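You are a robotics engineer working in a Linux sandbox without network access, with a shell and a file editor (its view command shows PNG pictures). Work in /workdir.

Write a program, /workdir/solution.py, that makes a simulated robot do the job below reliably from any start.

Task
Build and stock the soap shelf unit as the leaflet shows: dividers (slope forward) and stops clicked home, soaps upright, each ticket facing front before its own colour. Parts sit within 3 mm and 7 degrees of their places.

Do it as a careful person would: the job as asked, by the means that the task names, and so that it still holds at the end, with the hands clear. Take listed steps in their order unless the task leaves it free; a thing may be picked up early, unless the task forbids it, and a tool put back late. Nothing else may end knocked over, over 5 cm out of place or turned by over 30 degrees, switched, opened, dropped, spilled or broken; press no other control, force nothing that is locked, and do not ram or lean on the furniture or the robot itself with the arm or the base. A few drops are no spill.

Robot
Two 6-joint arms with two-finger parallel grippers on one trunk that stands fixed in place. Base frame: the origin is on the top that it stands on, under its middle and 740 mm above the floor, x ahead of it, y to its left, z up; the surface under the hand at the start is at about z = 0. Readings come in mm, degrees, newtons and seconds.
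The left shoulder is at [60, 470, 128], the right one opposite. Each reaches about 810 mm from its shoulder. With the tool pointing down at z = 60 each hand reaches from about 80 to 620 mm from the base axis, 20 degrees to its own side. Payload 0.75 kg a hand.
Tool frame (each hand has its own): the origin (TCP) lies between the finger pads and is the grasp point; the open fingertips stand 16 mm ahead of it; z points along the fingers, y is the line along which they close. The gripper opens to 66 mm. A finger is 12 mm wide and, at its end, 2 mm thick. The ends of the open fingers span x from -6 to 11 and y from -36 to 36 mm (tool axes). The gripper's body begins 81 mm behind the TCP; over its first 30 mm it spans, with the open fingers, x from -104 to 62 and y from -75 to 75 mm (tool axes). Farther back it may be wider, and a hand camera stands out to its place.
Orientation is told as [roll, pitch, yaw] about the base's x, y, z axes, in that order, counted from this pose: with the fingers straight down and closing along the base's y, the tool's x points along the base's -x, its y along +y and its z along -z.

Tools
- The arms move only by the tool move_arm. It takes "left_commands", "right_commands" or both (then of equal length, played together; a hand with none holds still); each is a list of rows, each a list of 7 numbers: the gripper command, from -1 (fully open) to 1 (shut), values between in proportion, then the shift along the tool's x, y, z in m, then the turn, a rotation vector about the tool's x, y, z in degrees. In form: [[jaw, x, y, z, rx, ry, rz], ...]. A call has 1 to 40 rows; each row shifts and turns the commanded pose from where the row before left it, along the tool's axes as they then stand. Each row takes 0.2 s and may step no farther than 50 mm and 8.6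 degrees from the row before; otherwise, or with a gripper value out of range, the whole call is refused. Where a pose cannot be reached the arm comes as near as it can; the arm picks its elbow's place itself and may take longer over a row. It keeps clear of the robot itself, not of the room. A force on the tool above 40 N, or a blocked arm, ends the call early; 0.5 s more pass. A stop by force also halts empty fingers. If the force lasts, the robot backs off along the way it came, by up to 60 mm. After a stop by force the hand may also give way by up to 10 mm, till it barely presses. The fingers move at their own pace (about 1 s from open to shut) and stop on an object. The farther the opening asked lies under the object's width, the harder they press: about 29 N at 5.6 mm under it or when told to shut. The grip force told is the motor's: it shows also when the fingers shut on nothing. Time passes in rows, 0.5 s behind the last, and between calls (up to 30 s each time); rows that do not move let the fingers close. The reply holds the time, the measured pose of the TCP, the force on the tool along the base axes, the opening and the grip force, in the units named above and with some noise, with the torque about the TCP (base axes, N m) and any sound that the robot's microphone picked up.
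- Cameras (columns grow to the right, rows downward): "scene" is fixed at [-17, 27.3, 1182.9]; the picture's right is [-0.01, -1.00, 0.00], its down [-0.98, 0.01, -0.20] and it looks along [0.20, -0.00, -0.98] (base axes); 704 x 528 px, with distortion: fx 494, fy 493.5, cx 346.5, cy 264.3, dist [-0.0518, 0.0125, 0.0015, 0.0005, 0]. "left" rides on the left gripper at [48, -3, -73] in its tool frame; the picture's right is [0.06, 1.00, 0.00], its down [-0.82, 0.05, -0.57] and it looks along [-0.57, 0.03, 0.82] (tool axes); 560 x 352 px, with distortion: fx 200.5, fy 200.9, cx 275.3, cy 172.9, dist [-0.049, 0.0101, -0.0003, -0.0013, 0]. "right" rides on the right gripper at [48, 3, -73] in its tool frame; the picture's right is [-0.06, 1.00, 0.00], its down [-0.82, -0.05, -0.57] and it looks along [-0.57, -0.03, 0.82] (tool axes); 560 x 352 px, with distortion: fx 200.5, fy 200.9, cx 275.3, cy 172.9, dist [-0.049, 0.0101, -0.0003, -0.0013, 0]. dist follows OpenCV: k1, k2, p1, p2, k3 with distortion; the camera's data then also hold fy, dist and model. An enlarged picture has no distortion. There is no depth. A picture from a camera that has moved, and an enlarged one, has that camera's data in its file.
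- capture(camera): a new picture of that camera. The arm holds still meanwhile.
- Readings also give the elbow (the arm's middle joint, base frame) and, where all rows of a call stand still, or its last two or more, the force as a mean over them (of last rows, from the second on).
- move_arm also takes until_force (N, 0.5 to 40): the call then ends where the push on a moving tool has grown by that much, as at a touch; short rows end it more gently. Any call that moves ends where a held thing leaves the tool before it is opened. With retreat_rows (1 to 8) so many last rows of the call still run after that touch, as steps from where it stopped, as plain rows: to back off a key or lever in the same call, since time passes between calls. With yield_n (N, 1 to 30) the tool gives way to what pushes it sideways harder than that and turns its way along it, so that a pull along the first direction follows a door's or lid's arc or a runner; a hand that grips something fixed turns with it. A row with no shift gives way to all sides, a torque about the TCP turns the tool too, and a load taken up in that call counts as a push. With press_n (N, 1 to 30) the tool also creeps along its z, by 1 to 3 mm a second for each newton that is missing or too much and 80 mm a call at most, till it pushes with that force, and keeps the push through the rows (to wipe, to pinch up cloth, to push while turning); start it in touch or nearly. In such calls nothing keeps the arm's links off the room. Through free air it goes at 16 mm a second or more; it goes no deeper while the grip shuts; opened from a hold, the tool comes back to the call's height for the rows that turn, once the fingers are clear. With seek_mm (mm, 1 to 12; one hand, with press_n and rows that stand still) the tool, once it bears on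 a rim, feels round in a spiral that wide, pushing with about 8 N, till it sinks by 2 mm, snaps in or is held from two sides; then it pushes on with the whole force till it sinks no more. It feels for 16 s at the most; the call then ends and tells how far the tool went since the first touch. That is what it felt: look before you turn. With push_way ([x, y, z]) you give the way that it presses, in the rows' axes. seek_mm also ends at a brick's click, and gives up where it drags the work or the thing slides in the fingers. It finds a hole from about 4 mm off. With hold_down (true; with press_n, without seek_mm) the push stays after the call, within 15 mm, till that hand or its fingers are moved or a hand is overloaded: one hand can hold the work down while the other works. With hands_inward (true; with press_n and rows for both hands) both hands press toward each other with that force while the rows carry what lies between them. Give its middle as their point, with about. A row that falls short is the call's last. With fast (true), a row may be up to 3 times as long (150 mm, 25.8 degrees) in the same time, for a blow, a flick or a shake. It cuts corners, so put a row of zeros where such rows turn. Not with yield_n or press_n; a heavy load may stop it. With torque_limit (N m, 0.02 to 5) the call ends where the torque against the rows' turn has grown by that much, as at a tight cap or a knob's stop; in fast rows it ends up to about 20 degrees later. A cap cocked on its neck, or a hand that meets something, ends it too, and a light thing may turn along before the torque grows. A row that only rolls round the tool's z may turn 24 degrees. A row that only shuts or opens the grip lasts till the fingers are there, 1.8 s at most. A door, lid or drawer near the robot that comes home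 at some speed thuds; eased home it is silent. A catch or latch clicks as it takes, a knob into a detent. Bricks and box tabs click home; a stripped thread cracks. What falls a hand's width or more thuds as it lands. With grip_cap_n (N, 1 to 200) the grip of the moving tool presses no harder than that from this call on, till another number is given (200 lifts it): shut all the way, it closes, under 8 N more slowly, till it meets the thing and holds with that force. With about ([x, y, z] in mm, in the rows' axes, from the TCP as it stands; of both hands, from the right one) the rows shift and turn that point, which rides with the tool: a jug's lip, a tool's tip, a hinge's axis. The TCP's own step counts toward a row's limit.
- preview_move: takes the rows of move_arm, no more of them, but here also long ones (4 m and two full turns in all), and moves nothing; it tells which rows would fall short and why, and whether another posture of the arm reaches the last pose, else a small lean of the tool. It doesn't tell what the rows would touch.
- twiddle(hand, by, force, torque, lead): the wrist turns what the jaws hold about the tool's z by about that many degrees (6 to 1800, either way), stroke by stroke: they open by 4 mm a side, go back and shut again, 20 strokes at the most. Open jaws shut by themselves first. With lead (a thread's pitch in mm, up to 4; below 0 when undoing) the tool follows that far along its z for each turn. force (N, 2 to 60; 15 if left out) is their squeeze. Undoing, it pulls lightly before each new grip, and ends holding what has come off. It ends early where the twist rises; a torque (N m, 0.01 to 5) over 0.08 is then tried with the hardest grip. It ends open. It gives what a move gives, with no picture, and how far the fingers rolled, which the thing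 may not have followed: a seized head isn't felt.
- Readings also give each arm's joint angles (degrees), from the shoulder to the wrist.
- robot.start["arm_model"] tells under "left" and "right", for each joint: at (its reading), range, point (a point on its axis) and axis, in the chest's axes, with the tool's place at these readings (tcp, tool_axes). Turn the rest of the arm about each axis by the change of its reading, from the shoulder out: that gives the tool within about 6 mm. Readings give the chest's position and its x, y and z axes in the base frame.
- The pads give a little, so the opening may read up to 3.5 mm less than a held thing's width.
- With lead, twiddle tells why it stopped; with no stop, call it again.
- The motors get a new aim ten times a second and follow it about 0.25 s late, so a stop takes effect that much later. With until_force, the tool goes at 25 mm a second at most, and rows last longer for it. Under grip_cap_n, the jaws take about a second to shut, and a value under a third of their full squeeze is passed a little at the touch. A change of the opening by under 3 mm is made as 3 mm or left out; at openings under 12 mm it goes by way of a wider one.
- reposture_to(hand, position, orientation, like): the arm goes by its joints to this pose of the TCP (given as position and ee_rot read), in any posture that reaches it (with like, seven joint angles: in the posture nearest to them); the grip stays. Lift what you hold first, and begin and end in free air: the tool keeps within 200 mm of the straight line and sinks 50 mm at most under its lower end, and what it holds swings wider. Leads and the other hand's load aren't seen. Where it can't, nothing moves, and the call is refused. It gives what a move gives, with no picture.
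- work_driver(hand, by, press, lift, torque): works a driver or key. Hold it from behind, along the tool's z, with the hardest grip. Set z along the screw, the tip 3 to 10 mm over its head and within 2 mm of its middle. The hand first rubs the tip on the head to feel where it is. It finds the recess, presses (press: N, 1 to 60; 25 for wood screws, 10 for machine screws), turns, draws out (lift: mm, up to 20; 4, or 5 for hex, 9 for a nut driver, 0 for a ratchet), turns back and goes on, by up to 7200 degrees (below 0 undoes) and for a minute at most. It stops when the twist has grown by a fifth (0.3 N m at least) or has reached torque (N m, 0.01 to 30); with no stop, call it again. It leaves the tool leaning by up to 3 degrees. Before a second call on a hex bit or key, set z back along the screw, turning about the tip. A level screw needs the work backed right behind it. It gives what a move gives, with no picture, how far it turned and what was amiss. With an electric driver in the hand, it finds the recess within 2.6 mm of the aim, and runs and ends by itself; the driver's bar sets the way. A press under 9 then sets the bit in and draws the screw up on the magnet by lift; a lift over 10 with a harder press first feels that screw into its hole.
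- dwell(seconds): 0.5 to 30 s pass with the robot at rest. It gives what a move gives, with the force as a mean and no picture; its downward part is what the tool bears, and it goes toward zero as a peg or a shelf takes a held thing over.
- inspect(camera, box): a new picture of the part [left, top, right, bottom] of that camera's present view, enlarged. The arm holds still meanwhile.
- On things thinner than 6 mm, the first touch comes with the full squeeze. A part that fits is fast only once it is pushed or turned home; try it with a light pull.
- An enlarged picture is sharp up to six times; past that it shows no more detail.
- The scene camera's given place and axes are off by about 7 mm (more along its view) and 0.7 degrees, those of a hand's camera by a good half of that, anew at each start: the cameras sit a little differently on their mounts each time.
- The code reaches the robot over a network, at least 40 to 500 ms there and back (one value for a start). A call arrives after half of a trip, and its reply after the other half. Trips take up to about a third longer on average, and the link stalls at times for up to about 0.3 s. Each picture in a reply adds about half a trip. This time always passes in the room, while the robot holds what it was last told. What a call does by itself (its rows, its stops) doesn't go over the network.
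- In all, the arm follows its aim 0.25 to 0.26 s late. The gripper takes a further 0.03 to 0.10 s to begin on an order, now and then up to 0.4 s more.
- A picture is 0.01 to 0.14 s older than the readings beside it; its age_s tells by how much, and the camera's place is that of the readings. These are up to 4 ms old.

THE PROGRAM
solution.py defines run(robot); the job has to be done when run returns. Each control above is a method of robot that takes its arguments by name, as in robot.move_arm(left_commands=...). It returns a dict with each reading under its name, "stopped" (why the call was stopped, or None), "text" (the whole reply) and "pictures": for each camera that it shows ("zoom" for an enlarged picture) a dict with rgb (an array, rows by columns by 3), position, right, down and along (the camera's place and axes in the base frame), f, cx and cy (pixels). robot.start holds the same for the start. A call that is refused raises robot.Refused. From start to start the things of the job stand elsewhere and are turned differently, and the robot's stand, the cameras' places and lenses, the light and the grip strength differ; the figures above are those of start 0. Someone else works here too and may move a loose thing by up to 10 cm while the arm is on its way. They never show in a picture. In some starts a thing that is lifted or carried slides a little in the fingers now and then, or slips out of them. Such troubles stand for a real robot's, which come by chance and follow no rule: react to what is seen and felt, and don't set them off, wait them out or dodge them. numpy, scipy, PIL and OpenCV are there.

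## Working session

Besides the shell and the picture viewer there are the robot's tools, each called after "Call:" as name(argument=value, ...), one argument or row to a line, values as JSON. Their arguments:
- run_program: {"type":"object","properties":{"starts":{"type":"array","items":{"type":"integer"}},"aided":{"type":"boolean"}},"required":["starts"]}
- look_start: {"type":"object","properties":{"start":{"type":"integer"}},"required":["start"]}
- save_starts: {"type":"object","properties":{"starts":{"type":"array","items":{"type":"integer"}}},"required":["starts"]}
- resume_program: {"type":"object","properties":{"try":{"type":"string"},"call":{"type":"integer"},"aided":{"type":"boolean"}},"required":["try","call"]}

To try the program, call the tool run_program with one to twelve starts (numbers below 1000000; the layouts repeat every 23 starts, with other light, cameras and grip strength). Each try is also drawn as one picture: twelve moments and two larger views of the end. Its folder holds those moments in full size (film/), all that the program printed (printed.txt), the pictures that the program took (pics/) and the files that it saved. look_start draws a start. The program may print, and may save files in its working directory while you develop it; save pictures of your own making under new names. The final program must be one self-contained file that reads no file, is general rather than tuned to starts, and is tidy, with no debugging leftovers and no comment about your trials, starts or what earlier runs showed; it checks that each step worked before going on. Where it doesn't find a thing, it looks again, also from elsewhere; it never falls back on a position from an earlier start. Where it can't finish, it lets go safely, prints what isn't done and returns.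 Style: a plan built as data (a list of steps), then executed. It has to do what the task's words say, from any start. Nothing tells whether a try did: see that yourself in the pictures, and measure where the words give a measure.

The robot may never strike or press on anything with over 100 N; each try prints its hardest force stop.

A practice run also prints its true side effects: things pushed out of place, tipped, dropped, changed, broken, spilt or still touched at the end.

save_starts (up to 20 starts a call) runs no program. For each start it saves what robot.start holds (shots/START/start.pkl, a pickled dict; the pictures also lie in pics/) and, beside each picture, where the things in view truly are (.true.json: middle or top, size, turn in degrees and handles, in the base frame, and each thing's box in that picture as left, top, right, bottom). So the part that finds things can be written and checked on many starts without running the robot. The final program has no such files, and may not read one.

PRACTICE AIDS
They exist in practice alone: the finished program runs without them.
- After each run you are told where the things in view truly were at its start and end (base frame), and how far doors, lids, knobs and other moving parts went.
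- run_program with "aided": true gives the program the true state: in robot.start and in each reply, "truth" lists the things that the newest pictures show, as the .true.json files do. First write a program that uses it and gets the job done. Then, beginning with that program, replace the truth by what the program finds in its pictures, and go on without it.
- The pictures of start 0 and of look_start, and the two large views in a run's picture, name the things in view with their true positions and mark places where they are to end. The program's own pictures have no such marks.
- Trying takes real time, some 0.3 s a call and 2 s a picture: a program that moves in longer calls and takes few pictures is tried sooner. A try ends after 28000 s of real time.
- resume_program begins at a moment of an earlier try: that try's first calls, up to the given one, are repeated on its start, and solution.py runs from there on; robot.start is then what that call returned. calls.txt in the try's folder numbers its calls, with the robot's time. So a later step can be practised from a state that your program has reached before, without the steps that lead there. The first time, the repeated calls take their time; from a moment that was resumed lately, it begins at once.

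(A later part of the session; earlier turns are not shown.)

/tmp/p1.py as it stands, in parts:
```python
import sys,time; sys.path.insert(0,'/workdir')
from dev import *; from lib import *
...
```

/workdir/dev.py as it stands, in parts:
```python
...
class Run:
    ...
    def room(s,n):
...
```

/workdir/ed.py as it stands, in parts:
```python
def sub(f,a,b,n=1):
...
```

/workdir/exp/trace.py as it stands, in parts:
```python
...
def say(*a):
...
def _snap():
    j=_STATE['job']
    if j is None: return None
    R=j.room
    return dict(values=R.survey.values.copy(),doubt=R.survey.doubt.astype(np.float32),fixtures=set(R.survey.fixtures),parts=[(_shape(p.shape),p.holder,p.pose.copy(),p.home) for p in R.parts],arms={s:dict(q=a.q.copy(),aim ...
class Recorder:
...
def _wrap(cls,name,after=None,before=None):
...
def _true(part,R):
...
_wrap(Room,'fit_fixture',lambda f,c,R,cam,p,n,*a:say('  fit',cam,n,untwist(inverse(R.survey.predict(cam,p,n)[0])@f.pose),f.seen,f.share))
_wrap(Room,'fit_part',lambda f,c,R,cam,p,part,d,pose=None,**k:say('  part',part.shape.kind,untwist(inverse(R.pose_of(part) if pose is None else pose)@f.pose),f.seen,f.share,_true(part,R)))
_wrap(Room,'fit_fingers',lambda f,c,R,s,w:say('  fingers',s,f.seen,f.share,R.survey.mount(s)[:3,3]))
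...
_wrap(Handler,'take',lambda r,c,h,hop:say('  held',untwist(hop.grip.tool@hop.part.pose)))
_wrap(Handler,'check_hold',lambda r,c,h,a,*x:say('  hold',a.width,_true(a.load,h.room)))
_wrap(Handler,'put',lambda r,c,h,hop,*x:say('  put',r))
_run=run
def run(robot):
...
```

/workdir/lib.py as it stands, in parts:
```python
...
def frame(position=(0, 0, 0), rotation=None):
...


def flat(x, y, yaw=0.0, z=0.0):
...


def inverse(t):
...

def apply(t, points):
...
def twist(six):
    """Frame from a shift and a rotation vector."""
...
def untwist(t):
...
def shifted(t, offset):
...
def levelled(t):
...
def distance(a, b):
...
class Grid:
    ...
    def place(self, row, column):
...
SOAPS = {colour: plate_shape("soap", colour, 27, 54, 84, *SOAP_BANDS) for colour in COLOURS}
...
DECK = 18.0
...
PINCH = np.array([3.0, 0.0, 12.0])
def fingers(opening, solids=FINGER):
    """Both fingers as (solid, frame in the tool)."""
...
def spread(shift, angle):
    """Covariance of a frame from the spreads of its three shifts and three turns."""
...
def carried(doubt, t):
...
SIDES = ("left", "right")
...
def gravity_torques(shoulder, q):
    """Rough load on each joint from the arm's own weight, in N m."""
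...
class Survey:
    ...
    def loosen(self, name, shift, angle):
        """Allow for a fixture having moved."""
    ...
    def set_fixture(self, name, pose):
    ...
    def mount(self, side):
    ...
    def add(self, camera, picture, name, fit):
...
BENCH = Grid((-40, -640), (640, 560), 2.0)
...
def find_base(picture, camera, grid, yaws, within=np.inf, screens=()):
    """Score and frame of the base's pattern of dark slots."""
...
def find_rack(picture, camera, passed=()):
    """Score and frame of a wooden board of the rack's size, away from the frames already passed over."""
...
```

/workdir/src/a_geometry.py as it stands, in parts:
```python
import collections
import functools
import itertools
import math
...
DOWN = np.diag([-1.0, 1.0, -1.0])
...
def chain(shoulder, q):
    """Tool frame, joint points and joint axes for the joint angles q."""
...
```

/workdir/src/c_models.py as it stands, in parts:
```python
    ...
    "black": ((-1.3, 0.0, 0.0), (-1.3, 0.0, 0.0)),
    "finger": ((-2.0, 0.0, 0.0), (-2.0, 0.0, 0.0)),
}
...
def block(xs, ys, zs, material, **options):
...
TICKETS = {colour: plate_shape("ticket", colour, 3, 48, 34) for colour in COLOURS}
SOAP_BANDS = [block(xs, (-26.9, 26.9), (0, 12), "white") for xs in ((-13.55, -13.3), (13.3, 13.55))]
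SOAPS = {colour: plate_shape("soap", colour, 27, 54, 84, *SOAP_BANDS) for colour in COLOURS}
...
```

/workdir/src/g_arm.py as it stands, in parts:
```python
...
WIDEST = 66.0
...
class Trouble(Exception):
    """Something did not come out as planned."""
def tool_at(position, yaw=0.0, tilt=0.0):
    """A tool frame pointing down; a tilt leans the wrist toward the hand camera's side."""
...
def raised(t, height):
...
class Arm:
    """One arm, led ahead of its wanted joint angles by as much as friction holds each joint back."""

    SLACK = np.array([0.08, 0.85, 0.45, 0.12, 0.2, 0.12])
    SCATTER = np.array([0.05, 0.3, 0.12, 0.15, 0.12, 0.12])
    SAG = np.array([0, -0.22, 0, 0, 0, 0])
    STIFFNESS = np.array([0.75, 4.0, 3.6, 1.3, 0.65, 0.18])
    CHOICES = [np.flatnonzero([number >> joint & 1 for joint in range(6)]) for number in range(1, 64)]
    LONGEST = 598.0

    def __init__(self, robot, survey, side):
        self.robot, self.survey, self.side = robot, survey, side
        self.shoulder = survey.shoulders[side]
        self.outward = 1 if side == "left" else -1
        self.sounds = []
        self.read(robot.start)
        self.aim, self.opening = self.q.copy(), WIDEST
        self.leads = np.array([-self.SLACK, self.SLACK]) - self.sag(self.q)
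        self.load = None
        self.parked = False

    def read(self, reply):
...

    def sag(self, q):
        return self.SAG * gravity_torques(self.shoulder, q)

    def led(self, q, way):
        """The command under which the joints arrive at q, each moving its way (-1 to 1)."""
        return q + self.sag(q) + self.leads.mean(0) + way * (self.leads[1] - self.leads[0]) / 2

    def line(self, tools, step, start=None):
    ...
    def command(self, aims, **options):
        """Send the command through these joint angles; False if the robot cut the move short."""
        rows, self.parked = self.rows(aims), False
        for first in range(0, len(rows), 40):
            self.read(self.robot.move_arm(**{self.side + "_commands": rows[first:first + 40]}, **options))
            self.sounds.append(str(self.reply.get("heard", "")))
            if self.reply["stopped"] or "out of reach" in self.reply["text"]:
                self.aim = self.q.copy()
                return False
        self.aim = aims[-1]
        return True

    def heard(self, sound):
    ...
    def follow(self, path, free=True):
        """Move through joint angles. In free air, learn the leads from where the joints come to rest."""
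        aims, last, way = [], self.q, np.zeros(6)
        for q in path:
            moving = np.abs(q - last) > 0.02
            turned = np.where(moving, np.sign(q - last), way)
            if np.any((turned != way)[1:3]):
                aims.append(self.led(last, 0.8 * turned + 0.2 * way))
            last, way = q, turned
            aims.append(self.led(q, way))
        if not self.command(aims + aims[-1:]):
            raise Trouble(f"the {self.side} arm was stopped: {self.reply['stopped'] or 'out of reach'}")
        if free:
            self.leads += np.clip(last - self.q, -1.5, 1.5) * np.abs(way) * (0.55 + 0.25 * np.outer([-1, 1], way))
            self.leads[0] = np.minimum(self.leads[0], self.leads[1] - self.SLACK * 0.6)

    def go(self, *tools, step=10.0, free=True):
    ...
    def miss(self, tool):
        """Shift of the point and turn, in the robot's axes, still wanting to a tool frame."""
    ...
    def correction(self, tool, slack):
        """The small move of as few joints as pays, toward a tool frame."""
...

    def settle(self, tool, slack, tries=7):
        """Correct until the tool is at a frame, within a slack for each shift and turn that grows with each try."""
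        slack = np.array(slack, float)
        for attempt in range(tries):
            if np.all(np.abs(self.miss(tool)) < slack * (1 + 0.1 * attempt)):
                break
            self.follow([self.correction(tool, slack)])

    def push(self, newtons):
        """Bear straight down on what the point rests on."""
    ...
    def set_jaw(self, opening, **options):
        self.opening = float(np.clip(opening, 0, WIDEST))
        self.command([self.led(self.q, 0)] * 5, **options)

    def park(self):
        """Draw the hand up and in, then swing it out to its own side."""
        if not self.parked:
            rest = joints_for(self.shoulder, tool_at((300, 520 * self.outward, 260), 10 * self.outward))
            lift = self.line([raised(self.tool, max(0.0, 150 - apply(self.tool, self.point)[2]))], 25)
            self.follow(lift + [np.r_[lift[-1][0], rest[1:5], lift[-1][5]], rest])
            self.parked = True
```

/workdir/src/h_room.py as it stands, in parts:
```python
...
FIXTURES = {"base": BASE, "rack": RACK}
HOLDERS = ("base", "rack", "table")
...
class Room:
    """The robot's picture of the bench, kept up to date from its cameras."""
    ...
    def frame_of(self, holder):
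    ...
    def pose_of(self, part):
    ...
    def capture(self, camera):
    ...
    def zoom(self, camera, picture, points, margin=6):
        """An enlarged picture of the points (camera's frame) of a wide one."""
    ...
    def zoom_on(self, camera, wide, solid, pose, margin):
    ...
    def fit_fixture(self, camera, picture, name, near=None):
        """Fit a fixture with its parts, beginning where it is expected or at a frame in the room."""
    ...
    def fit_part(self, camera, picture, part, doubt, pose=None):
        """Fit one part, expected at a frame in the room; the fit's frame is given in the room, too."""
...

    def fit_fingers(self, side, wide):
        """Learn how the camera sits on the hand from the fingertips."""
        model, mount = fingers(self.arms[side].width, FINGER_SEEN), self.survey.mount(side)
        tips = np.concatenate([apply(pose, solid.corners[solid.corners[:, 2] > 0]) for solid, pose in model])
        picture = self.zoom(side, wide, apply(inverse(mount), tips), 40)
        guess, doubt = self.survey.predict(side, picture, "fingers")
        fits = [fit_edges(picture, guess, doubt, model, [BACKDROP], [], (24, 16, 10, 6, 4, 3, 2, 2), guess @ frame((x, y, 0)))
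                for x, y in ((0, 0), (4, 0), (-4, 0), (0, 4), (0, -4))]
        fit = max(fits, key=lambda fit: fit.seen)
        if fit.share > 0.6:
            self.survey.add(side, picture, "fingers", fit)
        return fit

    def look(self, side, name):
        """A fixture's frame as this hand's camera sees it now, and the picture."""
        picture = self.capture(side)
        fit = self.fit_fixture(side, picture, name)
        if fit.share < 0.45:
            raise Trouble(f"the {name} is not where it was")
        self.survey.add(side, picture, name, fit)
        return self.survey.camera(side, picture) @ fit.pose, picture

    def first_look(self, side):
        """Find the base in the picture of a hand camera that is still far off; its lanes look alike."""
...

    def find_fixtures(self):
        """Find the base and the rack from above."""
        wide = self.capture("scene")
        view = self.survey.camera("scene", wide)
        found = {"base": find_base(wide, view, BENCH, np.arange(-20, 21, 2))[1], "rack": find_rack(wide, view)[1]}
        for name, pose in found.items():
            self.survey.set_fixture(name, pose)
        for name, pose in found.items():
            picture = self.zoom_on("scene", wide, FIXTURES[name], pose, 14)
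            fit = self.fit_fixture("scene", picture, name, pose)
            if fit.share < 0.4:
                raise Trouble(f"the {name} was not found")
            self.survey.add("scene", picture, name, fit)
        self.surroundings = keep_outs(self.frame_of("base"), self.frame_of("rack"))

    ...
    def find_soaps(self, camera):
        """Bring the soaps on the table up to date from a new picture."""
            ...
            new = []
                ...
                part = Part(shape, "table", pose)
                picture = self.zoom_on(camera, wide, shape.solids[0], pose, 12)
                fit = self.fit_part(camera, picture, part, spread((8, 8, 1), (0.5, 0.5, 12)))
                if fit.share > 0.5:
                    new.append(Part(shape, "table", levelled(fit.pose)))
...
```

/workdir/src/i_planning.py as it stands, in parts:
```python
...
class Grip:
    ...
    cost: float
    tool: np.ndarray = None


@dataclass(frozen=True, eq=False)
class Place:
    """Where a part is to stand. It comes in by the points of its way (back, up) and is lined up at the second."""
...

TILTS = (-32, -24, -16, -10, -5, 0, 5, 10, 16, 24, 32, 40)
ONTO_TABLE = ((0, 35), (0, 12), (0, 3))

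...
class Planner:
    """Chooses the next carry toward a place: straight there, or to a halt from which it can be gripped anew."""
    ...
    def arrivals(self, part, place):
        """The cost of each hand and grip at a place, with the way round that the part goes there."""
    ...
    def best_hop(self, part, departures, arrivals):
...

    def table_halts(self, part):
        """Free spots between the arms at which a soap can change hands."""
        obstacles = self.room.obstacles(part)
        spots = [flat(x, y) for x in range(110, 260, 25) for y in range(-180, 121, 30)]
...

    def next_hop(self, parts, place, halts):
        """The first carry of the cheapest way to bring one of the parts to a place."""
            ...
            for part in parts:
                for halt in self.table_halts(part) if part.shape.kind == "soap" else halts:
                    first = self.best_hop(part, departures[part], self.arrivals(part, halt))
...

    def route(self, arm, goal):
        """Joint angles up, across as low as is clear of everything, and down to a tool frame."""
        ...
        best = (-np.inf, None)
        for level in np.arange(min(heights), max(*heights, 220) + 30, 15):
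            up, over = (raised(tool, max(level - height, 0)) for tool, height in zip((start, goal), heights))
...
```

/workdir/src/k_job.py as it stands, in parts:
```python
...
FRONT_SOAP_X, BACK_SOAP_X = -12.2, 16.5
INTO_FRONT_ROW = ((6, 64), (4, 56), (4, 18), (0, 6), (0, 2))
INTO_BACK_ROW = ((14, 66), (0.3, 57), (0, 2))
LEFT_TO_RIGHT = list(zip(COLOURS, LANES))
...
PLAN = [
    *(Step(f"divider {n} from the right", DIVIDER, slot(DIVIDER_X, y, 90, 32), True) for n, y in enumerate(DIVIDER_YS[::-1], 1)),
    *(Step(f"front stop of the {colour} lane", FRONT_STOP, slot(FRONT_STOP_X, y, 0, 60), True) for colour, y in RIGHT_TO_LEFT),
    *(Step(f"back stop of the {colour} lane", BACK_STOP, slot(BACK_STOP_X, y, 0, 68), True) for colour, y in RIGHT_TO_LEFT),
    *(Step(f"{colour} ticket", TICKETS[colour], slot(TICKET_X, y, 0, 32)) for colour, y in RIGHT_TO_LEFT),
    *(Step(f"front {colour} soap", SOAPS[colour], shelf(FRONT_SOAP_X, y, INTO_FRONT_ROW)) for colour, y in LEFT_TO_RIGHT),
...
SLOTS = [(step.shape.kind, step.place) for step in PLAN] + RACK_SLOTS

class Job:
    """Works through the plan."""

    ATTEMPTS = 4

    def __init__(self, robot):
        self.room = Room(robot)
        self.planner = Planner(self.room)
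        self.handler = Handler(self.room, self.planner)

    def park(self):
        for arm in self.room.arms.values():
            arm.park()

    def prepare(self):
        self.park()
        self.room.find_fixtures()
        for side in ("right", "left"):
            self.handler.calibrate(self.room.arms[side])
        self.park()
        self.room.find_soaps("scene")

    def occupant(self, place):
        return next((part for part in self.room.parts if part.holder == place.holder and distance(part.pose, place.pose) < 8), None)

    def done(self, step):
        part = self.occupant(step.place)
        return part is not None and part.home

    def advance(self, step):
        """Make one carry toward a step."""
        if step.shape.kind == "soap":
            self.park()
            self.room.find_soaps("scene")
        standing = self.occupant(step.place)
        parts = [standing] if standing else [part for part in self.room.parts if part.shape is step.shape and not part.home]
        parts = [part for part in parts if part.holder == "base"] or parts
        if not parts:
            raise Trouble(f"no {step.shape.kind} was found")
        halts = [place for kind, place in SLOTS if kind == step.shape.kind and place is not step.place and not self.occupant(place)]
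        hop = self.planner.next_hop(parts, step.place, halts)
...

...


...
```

```bash
cd /workdir && cp -r src /tmp/src_ctx3 && cat > /tmp/e1.py <<'E'
import sys;sys.path.insert(0,'/workdir')
from ed import sub
f='src/g_arm.py'
sub(f,'''    SLACK = np.array([0.08, 0.85, 0.45, 0.12, 0.2, 0.12])
    SCATTER = np.array([0.05, 0.3, 0.12, 0.15, 0.12, 0.12])
    SAG = np.array([0, -0.22, 0, 0, 0, 0])
''','''    # Each joint's lead in degrees: for its way, for its way times its load, for its load, and a constant.
    LEADS = np.array([[0.14, 0, 0, 0], [0.6, 0.05, -0.15, -0.25], [0.42, 0, -0.08, 0],
                      [0.15, 0, -0.55, 0], [0.2, 0.05, -0.5, 0], [0.23, 0, 0, 0]])
    LEAD_SPREAD = np.array([[0.03, 0, 0, 0.03], [0.12, 0.02, 0.03, 0.15], [0.07, 0.01, 0.03, 0.15],
                            [0.03, 0.05, 0.15, 0.04], [0.04, 0.08, 0.15, 0.05], [0.04, 0, 0, 0.04]])
    LEAD_DRIFT = np.array([0.02, 0.06, 0.06, 0.02, 0.04, 0.02])
    SCATTER = np.array([0.1, 0.17, 0.17, 0.12, 0.15, 0.15])
''')
sub(f,'''        self.leads = np.array([-self.SLACK, self.SLACK]) - self.sag(self.q)
        self.load = None
        self.parked = False
''','''        self.leads, self.lead_doubt = self.LEADS.copy(), np.array([np.diag(row ** 2) for row in self.LEAD_SPREAD])
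        self.load = None
        self.parked = self.aim_known = False
''')
sub(f,'''    def sag(self, q):
        return self.SAG * gravity_torques(self.shoulder, q)

    def led(self, q, way):
        """The command under which the joints arrive at q, each moving its way (-1 to 1)."""
        return q + self.sag(q) + self.leads.mean(0) + way * (self.leads[1] - self.leads[0]) / 2
''','''    def lead_terms(self, q, way):
        load, way = gravity_torques(self.shoulder, q), np.broadcast_to(way, 6)
        return np.stack([way, way * np.abs(load), load, np.ones(6)], 1)

    def led(self, q, way):
        """The command under which the joints arrive at q, each moving its way (-1 to 1)."""
        return q + np.sum(self.leads * self.lead_terms(q, way), 1)

    def learn_leads(self, q, way):
        """Improve the leads from how far the joints came to rest off q."""
        self.lead_doubt[:, 3, 3] += self.LEAD_DRIFT ** 2
        for joint, terms in enumerate(self.lead_terms(q, way)):
            if way[joint]:
                doubt = self.lead_doubt[joint]
                gain = doubt @ terms / (terms @ doubt @ terms + 0.2 ** 2)
                self.leads[joint] += gain * np.clip(q[joint] - self.q[joint], -0.7, 0.7)
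                doubt -= np.outer(gain, terms @ doubt)
''')
sub(f,'''                self.aim = self.q.copy()
                return False''','''                self.aim, self.aim_known = self.q.copy(), False
                self.lead_doubt[:, 3, 3] += (5 * self.LEAD_DRIFT) ** 2
                return False''')
sub(f,'''        if not self.command(aims + aims[-1:]):''','''        if not self.command(aims):''')
sub(f,'''            self.leads += np.clip(last - self.q, -1.5, 1.5) * np.abs(way) * (0.55 + 0.25 * np.outer([-1, 1], way))
            self.leads[0] = np.minimum(self.leads[0], self.leads[1] - self.SLACK * 0.6)
''','''            self.learn_leads(last, way)
''')
sub(f,'''    def settle(self, tool, slack, tries=7):
        """Correct until the tool is at a frame, within a slack for each shift and turn that grows with each try."""
        slack = np.array(slack, float)
        for attempt in range(tries):
            if np.all(np.abs(self.miss(tool)) < slack * (1 + 0.1 * attempt)):
                break
''','''    def settle(self, tool, slack):
        """Correct until the tool is at a frame, within a slack for each shift and turn that grows with each try."""
        slack = np.array(slack, float)
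        for attempt in range(10):
            if np.all(np.abs(self.miss(tool)) < slack * (1 + 0.15 * attempt)):
                break
''')
sub(f,'''        self.opening = float(np.clip(opening, 0, WIDEST))
        self.command([self.led(self.q, 0)] * 5, **options)
''','''        """Let the arm rest where it is, and work the fingers until they stand still."""
        self.command([self.led(self.q, 0)])
        self.opening = float(np.clip(opening, 0, WIDEST))
        for _ in range(4):
            width = self.width
            self.command([self.aim] * 2, **options)
            if abs(self.width - width) < 0.4 or abs(self.width - opening) < 0.6:
                break

    def pin_aim(self):
        """Rows are steps from a command that is not told, so give the command once outright."""
        tool = chain(self.shoulder, self.aim)[0]
        angles = Rotation.from_matrix(tool[:3, :3] @ DOWN).as_euler("xyz", degrees=True)
        with contextlib.suppress(self.robot.Refused):
            self.read(self.robot.reposture_to(hand=self.side, position=tool[:3, 3].tolist(), orientation=angles.tolist()))
            self.leads[:, 3] = self.LEADS[:, 3]
        self.aim_known = True
''')
sub(f,'''            self.follow(lift + [np.r_[lift[-1][0], rest[1:5], lift[-1][5]], rest])
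            self.parked = True''','''            self.follow(lift + [np.r_[lift[-1][0], rest[1:5], lift[-1][5]], rest], self.aim_known)
            self.parked = True
        if not self.aim_known:
            self.pin_aim()''')
sub('src/a_geometry.py','import collections\n','import collections\nimport contextlib\n')
f='src/c_models.py'
sub(f,'''SOAP_BANDS = [block(xs, (-26.9, 26.9), (0, 12), "white") for xs in ((-13.55, -13.3), (13.3, 13.55))]''',
'''SOAP_BANDS = [block(xs, (-26.9, 26.9), zs, material) for xs in ((-13.55, -13.3), (13.3, 13.55))
              for zs, material in (((0, 12), "white"), ((12, 20), "unsure"))]''')
sub(f,'"finger"','"unsure"',0)
sub('src/d_fitting.py','"finger"','"unsure"')
E
python3 /tmp/e1.py; grep -n '"unsure"' src/*.py | cut -c1-140; cat /tmp/p1.py | head -40
```

```text
src/c_models.py:16:    "unsure": ((-2.0, 0.0, 0.0), (-2.0, 0.0, 0.0)),
src/c_models.py:101:              for zs, material in (((0, 12), "white"), ((12, 20), "unsure"))]
src/c_models.py:133:FINGER_ROOT = wedge("unsure", (-22, (-15, 18), (3.7, 20)), (-50, (-27, 28), (6.5, 37)), (-81, (-27, 28), (9, 42)), spaci
src/c_models.py:135:FINGER = (wedge("unsure", (TIP, (-6, 10), (-0.4, 2.2)), (-24, (-16, 18), (3.3, 20.3)), spacing=3), FINGER_ROOT)
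src/c_models.py:136:HAND_BODY = (block((-45, 62), (-75, 75), (-220, -81), "unsure", spacing=50),
src/c_models.py:137:             block((-104, -45), (-30, 30), (-150, -81), "unsure", spacing=50),
src/c_models.py:138:             block((34, 62), (-16, 16), (-81, -66), "unsure", spacing=50))
src/d_fitting.py:44:    keep = (ahead != behind) & (np.maximum(ahead, behind) < TONE_INDEX["unsure"])
import sys,time; sys.path.insert(0,'/workdir')
from dev import *; from lib import *
class Fake:
    def __init__(s,st): s.start=st
def setup(n):
    s=pickle.load(open(f'/workdir/shots/{n}/start.pkl','rb'));p=Picture(s['pictures']['scene'])
    tr=json.load(open(f'/workdir/shots/{n}/pics/000_scene.true.json'))['things']
    _,B=find_base(p,p.pose,BENCH,np.arange(-20,21,2));_,Rk=find_rack(p,p.pose)
    g=[x for x in tr if x['name']=='green price ticket'][0];off=np.array(g['centre'][:2])-Rk[:2,3]
    J=Job(Fake(s));R=J.room
    R.survey.set_fixture('base',flat(*(B[:2,3]+off)));R.survey.set_fixture('rack',flat(*g['centre'][:2],g['yaw']+90))
    R.surroundings=keep_outs(R.frame_of('base'),R.frame_of('rack'))
    for x in tr:
        if 'soap' in x['name']: R.parts.append(Part(SOAPS[x['name'].split()[0]],'table',flat(*x['centre'][:2],x['yaw']+90)))
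    return J
def gname(g,shape):
    i=grips_for(shape).index(g);return 'WwSsTt'[i//12+(0 if shape.kind=='soap' else 4)]+str(TILTS[i%12])
if __name__=='__main__':
  for n in map(int,sys.argv[1:]):
    J=setup(n);R=J.room;t=time.time();o=f"{n} base {R.frame_of('base')[:2,3].round()} rack {R.frame_of('rack')[:2,3]} soaps {len(R.parts)-13}:";hops=0
    for step in PLAN:
        o+=' |'
        for k in range(4):
            if J.done(step):break
            parts=[p for p in R.parts if p.shape is step.shape and not p.home];parts=[p for p in parts if p.holder=='base'] or parts
            if not parts: o+=' none';break
            halts=[x for kk,x in SLOTS if kk==step.shape.kind and x is not step.place and not J.occupant(x)]
            try: h=J.planner.next_hop(parts,step.place,halts)
            except Trouble: o+=' FAIL';break
            h.part.holder,h.part.pose=h.place.holder,h.place.pose;h.part.home=h.place.holder=='base' and distance(h.place.pose,step.place.pose)<1
            o+=f" {h.side[0].upper()}{gname(h.grip,step.shape)}:{h.cost:.0f}{'' if h.place.holder=='base' else h.place.holder[0]}";hops+=1
    print(o,'hops',hops,f'{time.time()-t:.0f}s',flush=True)
```

```bash
cd /workdir && cat > src/j_handling.py <<'E'
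# ---------------------------------------------------------------- taking and putting

def squared(held, width_axis):
    """A held part's frame in the tool, with the faces that the fingers press on set true between them."""
    across = held[:3, width_axis] * np.sign(held[1, width_axis])
    true = twist(np.r_[0, 0, 0, np.degrees(np.cross(across, (0, 1, 0)))])
    held = frame(PINCH) @ true @ frame(-PINCH) @ held
    return shifted(held, (0, -held[1, 3], 0))


class Handler:
    """Moves the hands about and picks parts up, looking before each grip."""

    VIEWS = ((0, 70, 140, -80, 10), (-20, 80, 125, 0, 0), (-30, 70, 125, -45, 20))
    AT_GRIP = (0.9, 0.9, 1.6, 1.3, 1.3, 0.8)

    def __init__(self, room, planner):
        self.room, self.planner = room, planner

    def travel(self, arm, goal):
        for other in self.room.arms.values():
            if other is not arm or not arm.aim_known:
                other.park()
        arm.follow(self.planner.route(arm, goal))

    def calibrate(self, arm):
        """Learn how an arm and its camera truly stand from a few views of the base."""
        for number, (x, y, z, yaw, tilt) in enumerate(self.VIEWS):
            self.travel(arm, tool_at(self.room.frame_of("base")[:3, 3] + (x, y * arm.outward, z), yaw * arm.outward, tilt))
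            if number == 0:
                self.room.first_look(arm.side)
            else:
                self.room.look(arm.side, "base")

    def locate(self, arm, part, doubt):
        """A standing part's frame as the hand's camera sees it."""
        if part.holder in FIXTURES:
            holder, picture = self.room.look(arm.side, part.holder)
            pose = holder @ part.pose
            fit = self.room.fit_part(arm.side, picture, part, spread(0.7, 1.0), pose)
            if part.shape.kind == "soap":
                fit = self.room.fit_part(arm.side, picture, part, spread((2, 2, 1), 2.0), pose)
                part.pose = raised(levelled(inverse(holder) @ fit.pose), DECK)
                pose = holder @ part.pose
        else:
            fit = self.room.fit_part(arm.side, self.room.capture(arm.side), part, spread((doubt, doubt, 1.5), (0.4, 0.4, doubt)))
            pose = fit.pose
            if fit.share < 0.45:
                self.room.parts.remove(part)
                raise Trouble(f"a {part.shape.kind} is not where it was")
            part.pose = levelled(pose)
        return pose

    def take(self, hop):
        arm, part, grip = self.room.arms[hop.side], hop.part, hop.grip
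        above = grip.depth + 12
        arm.opening = grip.approach
        self.travel(arm, raised(self.room.pose_of(part) @ grip.tool, above + 16))
        tool = self.locate(arm, part, 8) @ grip.tool
        arm.go(raised(tool, above))
        tool = self.locate(arm, part, 3) @ grip.tool
        arm.settle(raised(tool, above), (1.5, 1.5, 3, 1.5, 1.5, 1.5))
        arm.go(tool, step=8)
        pose = self.locate(arm, part, 2)
        arm.settle(pose @ grip.tool, self.AT_GRIP)
        tool = arm.tool
        arm.set_jaw(0, grip_cap_n=grip.newtons)
        if not grip.holds(arm.width):
            raise Trouble(f"the fingers missed a {part.shape.kind}")
        if part.holder in FIXTURES:
            self.room.survey.loosen(part.holder, *((1.5, 0.5) if part.holder == "rack" else (0.2, 0.1)))
        part.holder, part.home, arm.load, arm.grip = arm.side, False, part, grip
        part.pose = squared(inverse(tool) @ pose, int(grip.width == part.shape.length))
        arm.go(raised(tool, 8), raised(tool, 16), step=6, free=False)
        self.check_hold(arm, self.room.capture(arm.side))

    def check_hold(self, arm, picture):
        """Make sure that the part is still held, and see how it sits in the fingers."""
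        part = arm.load
        if not arm.grip.holds(arm.width):
            part.holder, arm.load = "lost", None
            raise Trouble(f"a {part.shape.kind} slipped out")
        fit = self.room.fit_held(arm.side, picture)
        if fit.share > 0.5 and part.shape.kind == "soap":
            part.pose = fit.pose


class Placing:
    """One go at standing a held part in a place."""

    # Trial offsets across and along a slot, and the pushes that bring a part home.
    SEARCH = ((0, 0), (0, 0), (0, 2), (0, -2), (1.5, 0), (-1.5, 0), (0, 4), (0, -4), (0, 0))
    PUSHES = (5, 12, 18, 24, 30, 35)
    AT_GATE = (1.1, 1.1, 2.0, 1.0, 1.0, 0.7)
    AT_REST = (1.2, 1.0, 2.5, 1.5, 1.5, 1.5)

    def __init__(self, handler, hop, click):
        self.handler, self.room, self.click = handler, handler.room, click
        self.arm, self.part, self.place = self.room.arms[hop.side], hop.part, hop.place
        self.holder, self.offset = self.room.frame_of(hop.place.holder), (0, 0)

    def tool(self, back, up):
        """The tool's frame with the part at a point of its way."""
        return self.holder @ shifted(self.place.pose @ flat(*self.offset), (back, 0, up)) @ inverse(self.part.pose)

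    def height(self):
        return -self.arm.miss(self.tool(0, 0))[2]

    def look(self):
        if self.place.holder in FIXTURES:
            self.holder, picture = self.room.look(self.arm.side, self.place.holder)
        else:
            picture = self.room.capture(self.arm.side)
        self.handler.check_hold(self.arm, picture)

    def seat_plate(self):
        """Enter the slot and push, harder each time, until the plate clicks or stands on the floor."""
        arm = self.arm
        arm.sounds.clear()
        arm.go(self.tool(*self.place.way[-1]), step=5, free=False)
        for newtons in self.PUSHES if self.click else self.PUSHES[:3]:
            arm.push(newtons)
            if arm.heard("snap") or self.height() > 6.5 or (not self.click and self.height() < 1.8):
                break
        seated = arm.heard("snap") if self.click else self.height() < 2.6
        arm.push(0)
        return seated

    def lower_soap(self):
        """Go down stage by stage, as long as nothing holds the soap up."""
        for back, up in self.place.way[2:]:
            self.arm.go(self.tool(back, up), step=6, free=False)
            self.look()
            if self.height() > up + 4:
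                return False
        self.arm.settle(self.tool(*self.place.way[-1]), self.AT_REST, free=False)
        self.arm.go(self.tool(0, -1.5), step=4, free=False)
        return self.height() < 2.5

    def lead_in(self):
        start, gate = self.place.way[:2]
        self.handler.travel(self.arm, self.tool(*start))
        self.look()
        self.arm.go(self.tool(*start), self.tool(*gate))
        for self.offset in self.SEARCH:
            self.look()
            self.arm.settle(self.tool(*gate), self.AT_GATE)
            if self.lower_soap() if self.part.shape.kind == "soap" else self.seat_plate():
                return
            self.arm.go(self.tool(*gate), step=6, free=False)
        raise Trouble(f"a {self.part.shape.kind} does not go into its place")

    def carry_out(self):
        """Stand the part in its place, let go, and look at it."""
        arm, part = self.arm, self.part
        self.lead_in()
        arm.set_jaw(arm.grip.release)
        part.holder, part.pose, arm.load = self.place.holder, self.place.pose, None
        tool = arm.tool
        arm.go(raised(tool, 14), raised(tool, arm.grip.depth + 22), step=8, free=False)
        self.handler.locate(arm, part, 3)
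E
cat > /tmp/e2.py <<'E'
import sys;sys.path.insert(0,'/workdir')
from ed import sub
f='src/g_arm.py'
sub(f,"        self.load = None\n","        self.load = self.grip = None\n")
sub(f,"def settle(self, tool, slack):","def settle(self, tool, slack, free=True):")
sub(f,"self.follow([self.correction(tool, slack)])","self.follow([self.correction(tool, slack)], free)")
f='src/h_room.py'
sub(f,'''    def fit_fingers(self''','''    def fit_held(self, side, picture):
        """Fit the part in a hand, which can slide and swivel between the pads; the frame is given in the tool."""
        arm = self.arms[side]
        doubt = carried(spread((4, 0.3, 4), (0.4, 5, 0.4)), inverse(arm.load.pose) @ frame(PINCH))
        fit = self.fit_part(side, picture, arm.load, doubt)
        return replace(fit, pose=inverse(arm.tool) @ fit.pose)

    def fit_fingers(self''')
sub(f,"if fit.share < 0.45:","if fit.share < 0.36:")
sub(f,'''picture = self.zoom_on(camera, wide, shape.solids[0], pose, 12)
                fit = self.fit_part(camera, picture, part, spread((8, 8, 1), (0.5, 0.5, 12)))
                if fit.share > 0.5:''','''picture = self.zoom_on(camera, wide, shape.solids[0], pose, 50) if camera == "scene" else wide
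                fit = self.fit_part(camera, picture, part, spread((8, 8, 3), (0.7, 0.7, 12)))
                if fit.share > 0.4:''')
f='src/i_planning.py'
sub(f,'''    tool: np.ndarray = None
''','''    tool: np.ndarray = None

    def holds(self, width):
        return max(self.width - 4, 0.7) < width < self.width + 2
''')
sub(f,"ONTO_TABLE = ((0, 35), (0, 12), (0, 3))","ONTO_TABLE = ((0, 35), (0, 12), (0, 2))")
sub(f,'''    def route(self''','''    def onward_hop(self, arm, places):
        """The best carry, for a part already in a hand, to one of the places; the first is the one wanted."""
        departures = {(arm.side, arm.grip): 0.0}
        hops = [self.best_hop(arm.load, departures, self.arrivals(arm.load, place)) for place in places]
        costs = [hop.cost + self.RELAY * (number > 0) + 5 * self.mishaps[arm.load, spot_of(hop.place)] if hop else np.inf
                 for number, hop in enumerate(hops)]
        if min(costs) == np.inf:
            raise Trouble(f"there is no place to put a {arm.load.shape.kind}")
        return hops[int(np.argmin(costs))]

    def route(self''')
sub(f,'''TILTS = (''','''def spot_of(place):
    return (place.holder, *np.round(place.pose[:2, 3]))


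TILTS = (''')
sub(f,'''for level in np.arange(min(heights), max(*heights, 220) + 30, 15):''','''lowest = min(heights) if distance(start, goal) < 80 else max(min(heights), SOAPS["green"].height + 20)
        for level in np.arange(lowest, max(*heights, 220) + 30, 15):''')
f='src/k_job.py'
s=open('/workdir/'+f).read()
s=s[:s.index('class Job:')]+'''class Job:
    """Works through the plan."""

    ATTEMPTS = 8

    def __init__(self, robot):
        self.room = Room(robot)
        self.planner = Planner(self.room)
        self.handler = Handler(self.room, self.planner)
        self.trouble = None

    def park(self):
        for arm in self.room.arms.values():
            arm.park()

    def prepare(self):
        self.park()
        self.room.find_fixtures()
        for side in ("right", "left"):
            self.handler.calibrate(self.room.arms[side])
        self.park()
        self.room.find_soaps("scene")

    def recover(self):
        """Free the empty hands, draw back, and look at the whole bench anew."""
        for arm in self.room.arms.values():
            if arm.load is None and arm.opening == 0:
                arm.set_jaw(arm.width + 12)
        self.park()
        self.room.find_fixtures()
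        self.room.find_soaps("scene")

    def occupant(self, place):
        return next((part for part in self.room.parts if part.holder == place.holder and distance(part.pose, place.pose) < 8), None)

    def done(self, step):
        part = self.occupant(step.place)
        return part is not None and part.home

    def choose_hop(self, step):
        halts = [place for kind, place in SLOTS if kind == step.shape.kind and place is not step.place and not self.occupant(place)]
        for arm in self.room.arms.values():
            if arm.load:
                return self.planner.onward_hop(arm, [step.place] + self.planner.halts_for(arm.load, halts))
        if step.shape.kind == "soap":
            self.park()
        self.room.find_soaps("scene")
        standing = self.occupant(step.place)
        parts = [standing] if standing else [part for part in self.room.parts
                                             if part.shape is step.shape and part.holder in HOLDERS and not part.home]
        parts = [part for part in parts if part.holder == "base"] or parts
        if not parts:
            raise Trouble(f"no {step.shape.kind} was found")
        return self.planner.next_hop(parts, step.place, halts)

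    def advance(self, step):
        """Make one carry toward a step."""
        hop = self.choose_hop(step)
        final = spot_of(hop.place) == spot_of(step.place)
        try:
            if hop.part.holder != hop.side:
                self.handler.take(hop)
            Placing(self.handler, hop, final and step.click).carry_out()
        except Trouble:
            self.planner.mishaps.update([(hop.part, hop.side), (hop.side, hop.grip), (hop.part, spot_of(hop.place))])
            raise
        hop.part.home = final and distance(hop.part.pose, step.place.pose) < 2.4

    def carry_out(self, step):
        for _ in range(self.ATTEMPTS):
            if self.done(step):
                break
            try:
                if self.trouble:
                    self.recover()
                self.trouble = None
                self.advance(step)
            except Trouble as trouble:
                self.trouble = trouble
        return self.done(step)


def run(robot):
    job = Job(robot)
    job.prepare()
    for step in PLAN:
        job.carry_out(step)
    job.park()
'''
open('/workdir/'+f,'w').write(s)
sub(f,"INTO_FRONT_ROW = ((6, 64), (4, 56), (4, 18), (0, 6), (0, 2))\nINTO_BACK_ROW = ((14, 66), (0.3, 57), (0, 2))","INTO_FRONT_ROW = ((6, 64), (4, 55), (4, 41), (3, 15), (0, 2))\nINTO_BACK_ROW = ((14, 66), (-1.1, 57), (-1.1, 43), (-0.5, 22), (0, 2))")
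f='src/i_planning.py'
sub(f,'''    def table_halts(self, part):
        """Free spots between the arms at which a soap can change hands."""
''','''    def halts_for(self, part, slots):
        """Where a part can change hands: a plate in a free slot, a soap on a free spot between the arms."""
        if part.shape.kind != "soap":
            return slots
''')
sub(f,'for halt in self.table_halts(part) if part.shape.kind == "soap" else halts:','for halt in self.halts_for(part, halts):')
f='src/h_room.py'
sub(f,'''        found = {"base": find_base(wide, view, BENCH, np.arange(-20, 21, 2))[1], "rack": find_rack(wide, view)[1]}
        for name, pose in found.items():
            self.survey.set_fixture(name, pose)
        for name, pose in found.items():
            picture = self.zoom_on("scene", wide, FIXTURES[name], pose, 14)
            fit = self.fit_fixture("scene", picture, name, pose)
            if fit.share < 0.4:
                raise Trouble(f"the {name} was not found")
            self.survey.add("scene", picture, name, fit)
''','''        searches = {"base": lambda: find_base(wide, view, BENCH, np.arange(-20, 21, 2)), "rack": lambda: find_rack(wide, view)}
        for name, search in searches.items():
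            if name in self.survey.fixtures and self.confirm_fixture(wide, name):
                continue
            self.survey.set_fixture(name, search()[1])
            if not self.confirm_fixture(wide, name):
                raise Trouble(f"the {name} was not found")
''')
sub(f,'''    def find_fixtures(self):''','''    def confirm_fixture(self, wide, name):
        """Whether the scene camera shows a fixture about where it is thought to be."""
        self.survey.loosen(name, 2.0, 0.5)
        picture = self.zoom_on("scene", wide, FIXTURES[name], self.frame_of(name), 14)
        fit = self.fit_fixture("scene", picture, name)
        if fit.share > 0.4:
            self.survey.add("scene", picture, name, fit)
        return fit.share > 0.4

    def find_fixtures(self):''')
f='exp/trace.py'
sub(f,"_wrap(Handler,'check_hold',lambda r,c,h,a,*x:say('  hold',a.width,_true(a.load,h.room)))\n_wrap(Handler,'put',lambda r,c,h,hop,*x:say('  put',r))\n",
'''def _zoomheld(h,a,p):
    if a.load.shape.kind!='soap' and _STATE.get('zoomed') is not a.load and a.load.pose is not None and _STATE.get('seen') is a.load:
        _STATE['zoomed']=a.load;h.room.zoom(a.side,p,apply(inverse(h.room.survey.mount(a.side))@a.load.pose,a.load.shape.solids[0].corners),10)
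    _STATE['seen']=a.load
_wrap(Handler,'check_hold',None,_zoomheld)
_wrap(Placing,'seat_plate',lambda r,c,p:say('  seat',r,p.offset,float(p.height())))
_wrap(Placing,'lower_soap',lambda r,c,p:say('  seat',r,p.offset,float(p.height())))
_wrap(Placing,'carry_out',lambda r,c,p:say('  put',untwist(inverse(p.place.pose)@p.part.pose)))
_wrap(Job,'advance');_wrap(Job,'recover',None,lambda j:say('RECOVER'))
_wrap(Planner,'onward_hop',lambda h,c,p,*a,**k:say('ONWARD',h.side,'->',h.place.holder,h.place.pose[:2,3]))
''')
sub(f,"leads=a.leads.copy())","leads=a.leads.copy(),grip=a.grip and dict(a.grip.__dict__))")
sub(f,"say('  part',part.shape.kind,","say('  part' if part.holder not in SIDES else '  hold %.1f'%R.arms[cam].width,part.shape.kind,")
E
python3 /tmp/e2.py && python3 build.py exp/trace.py && python3 -c "import solution" && rm -f log.txt
```

```text
(no output)
```

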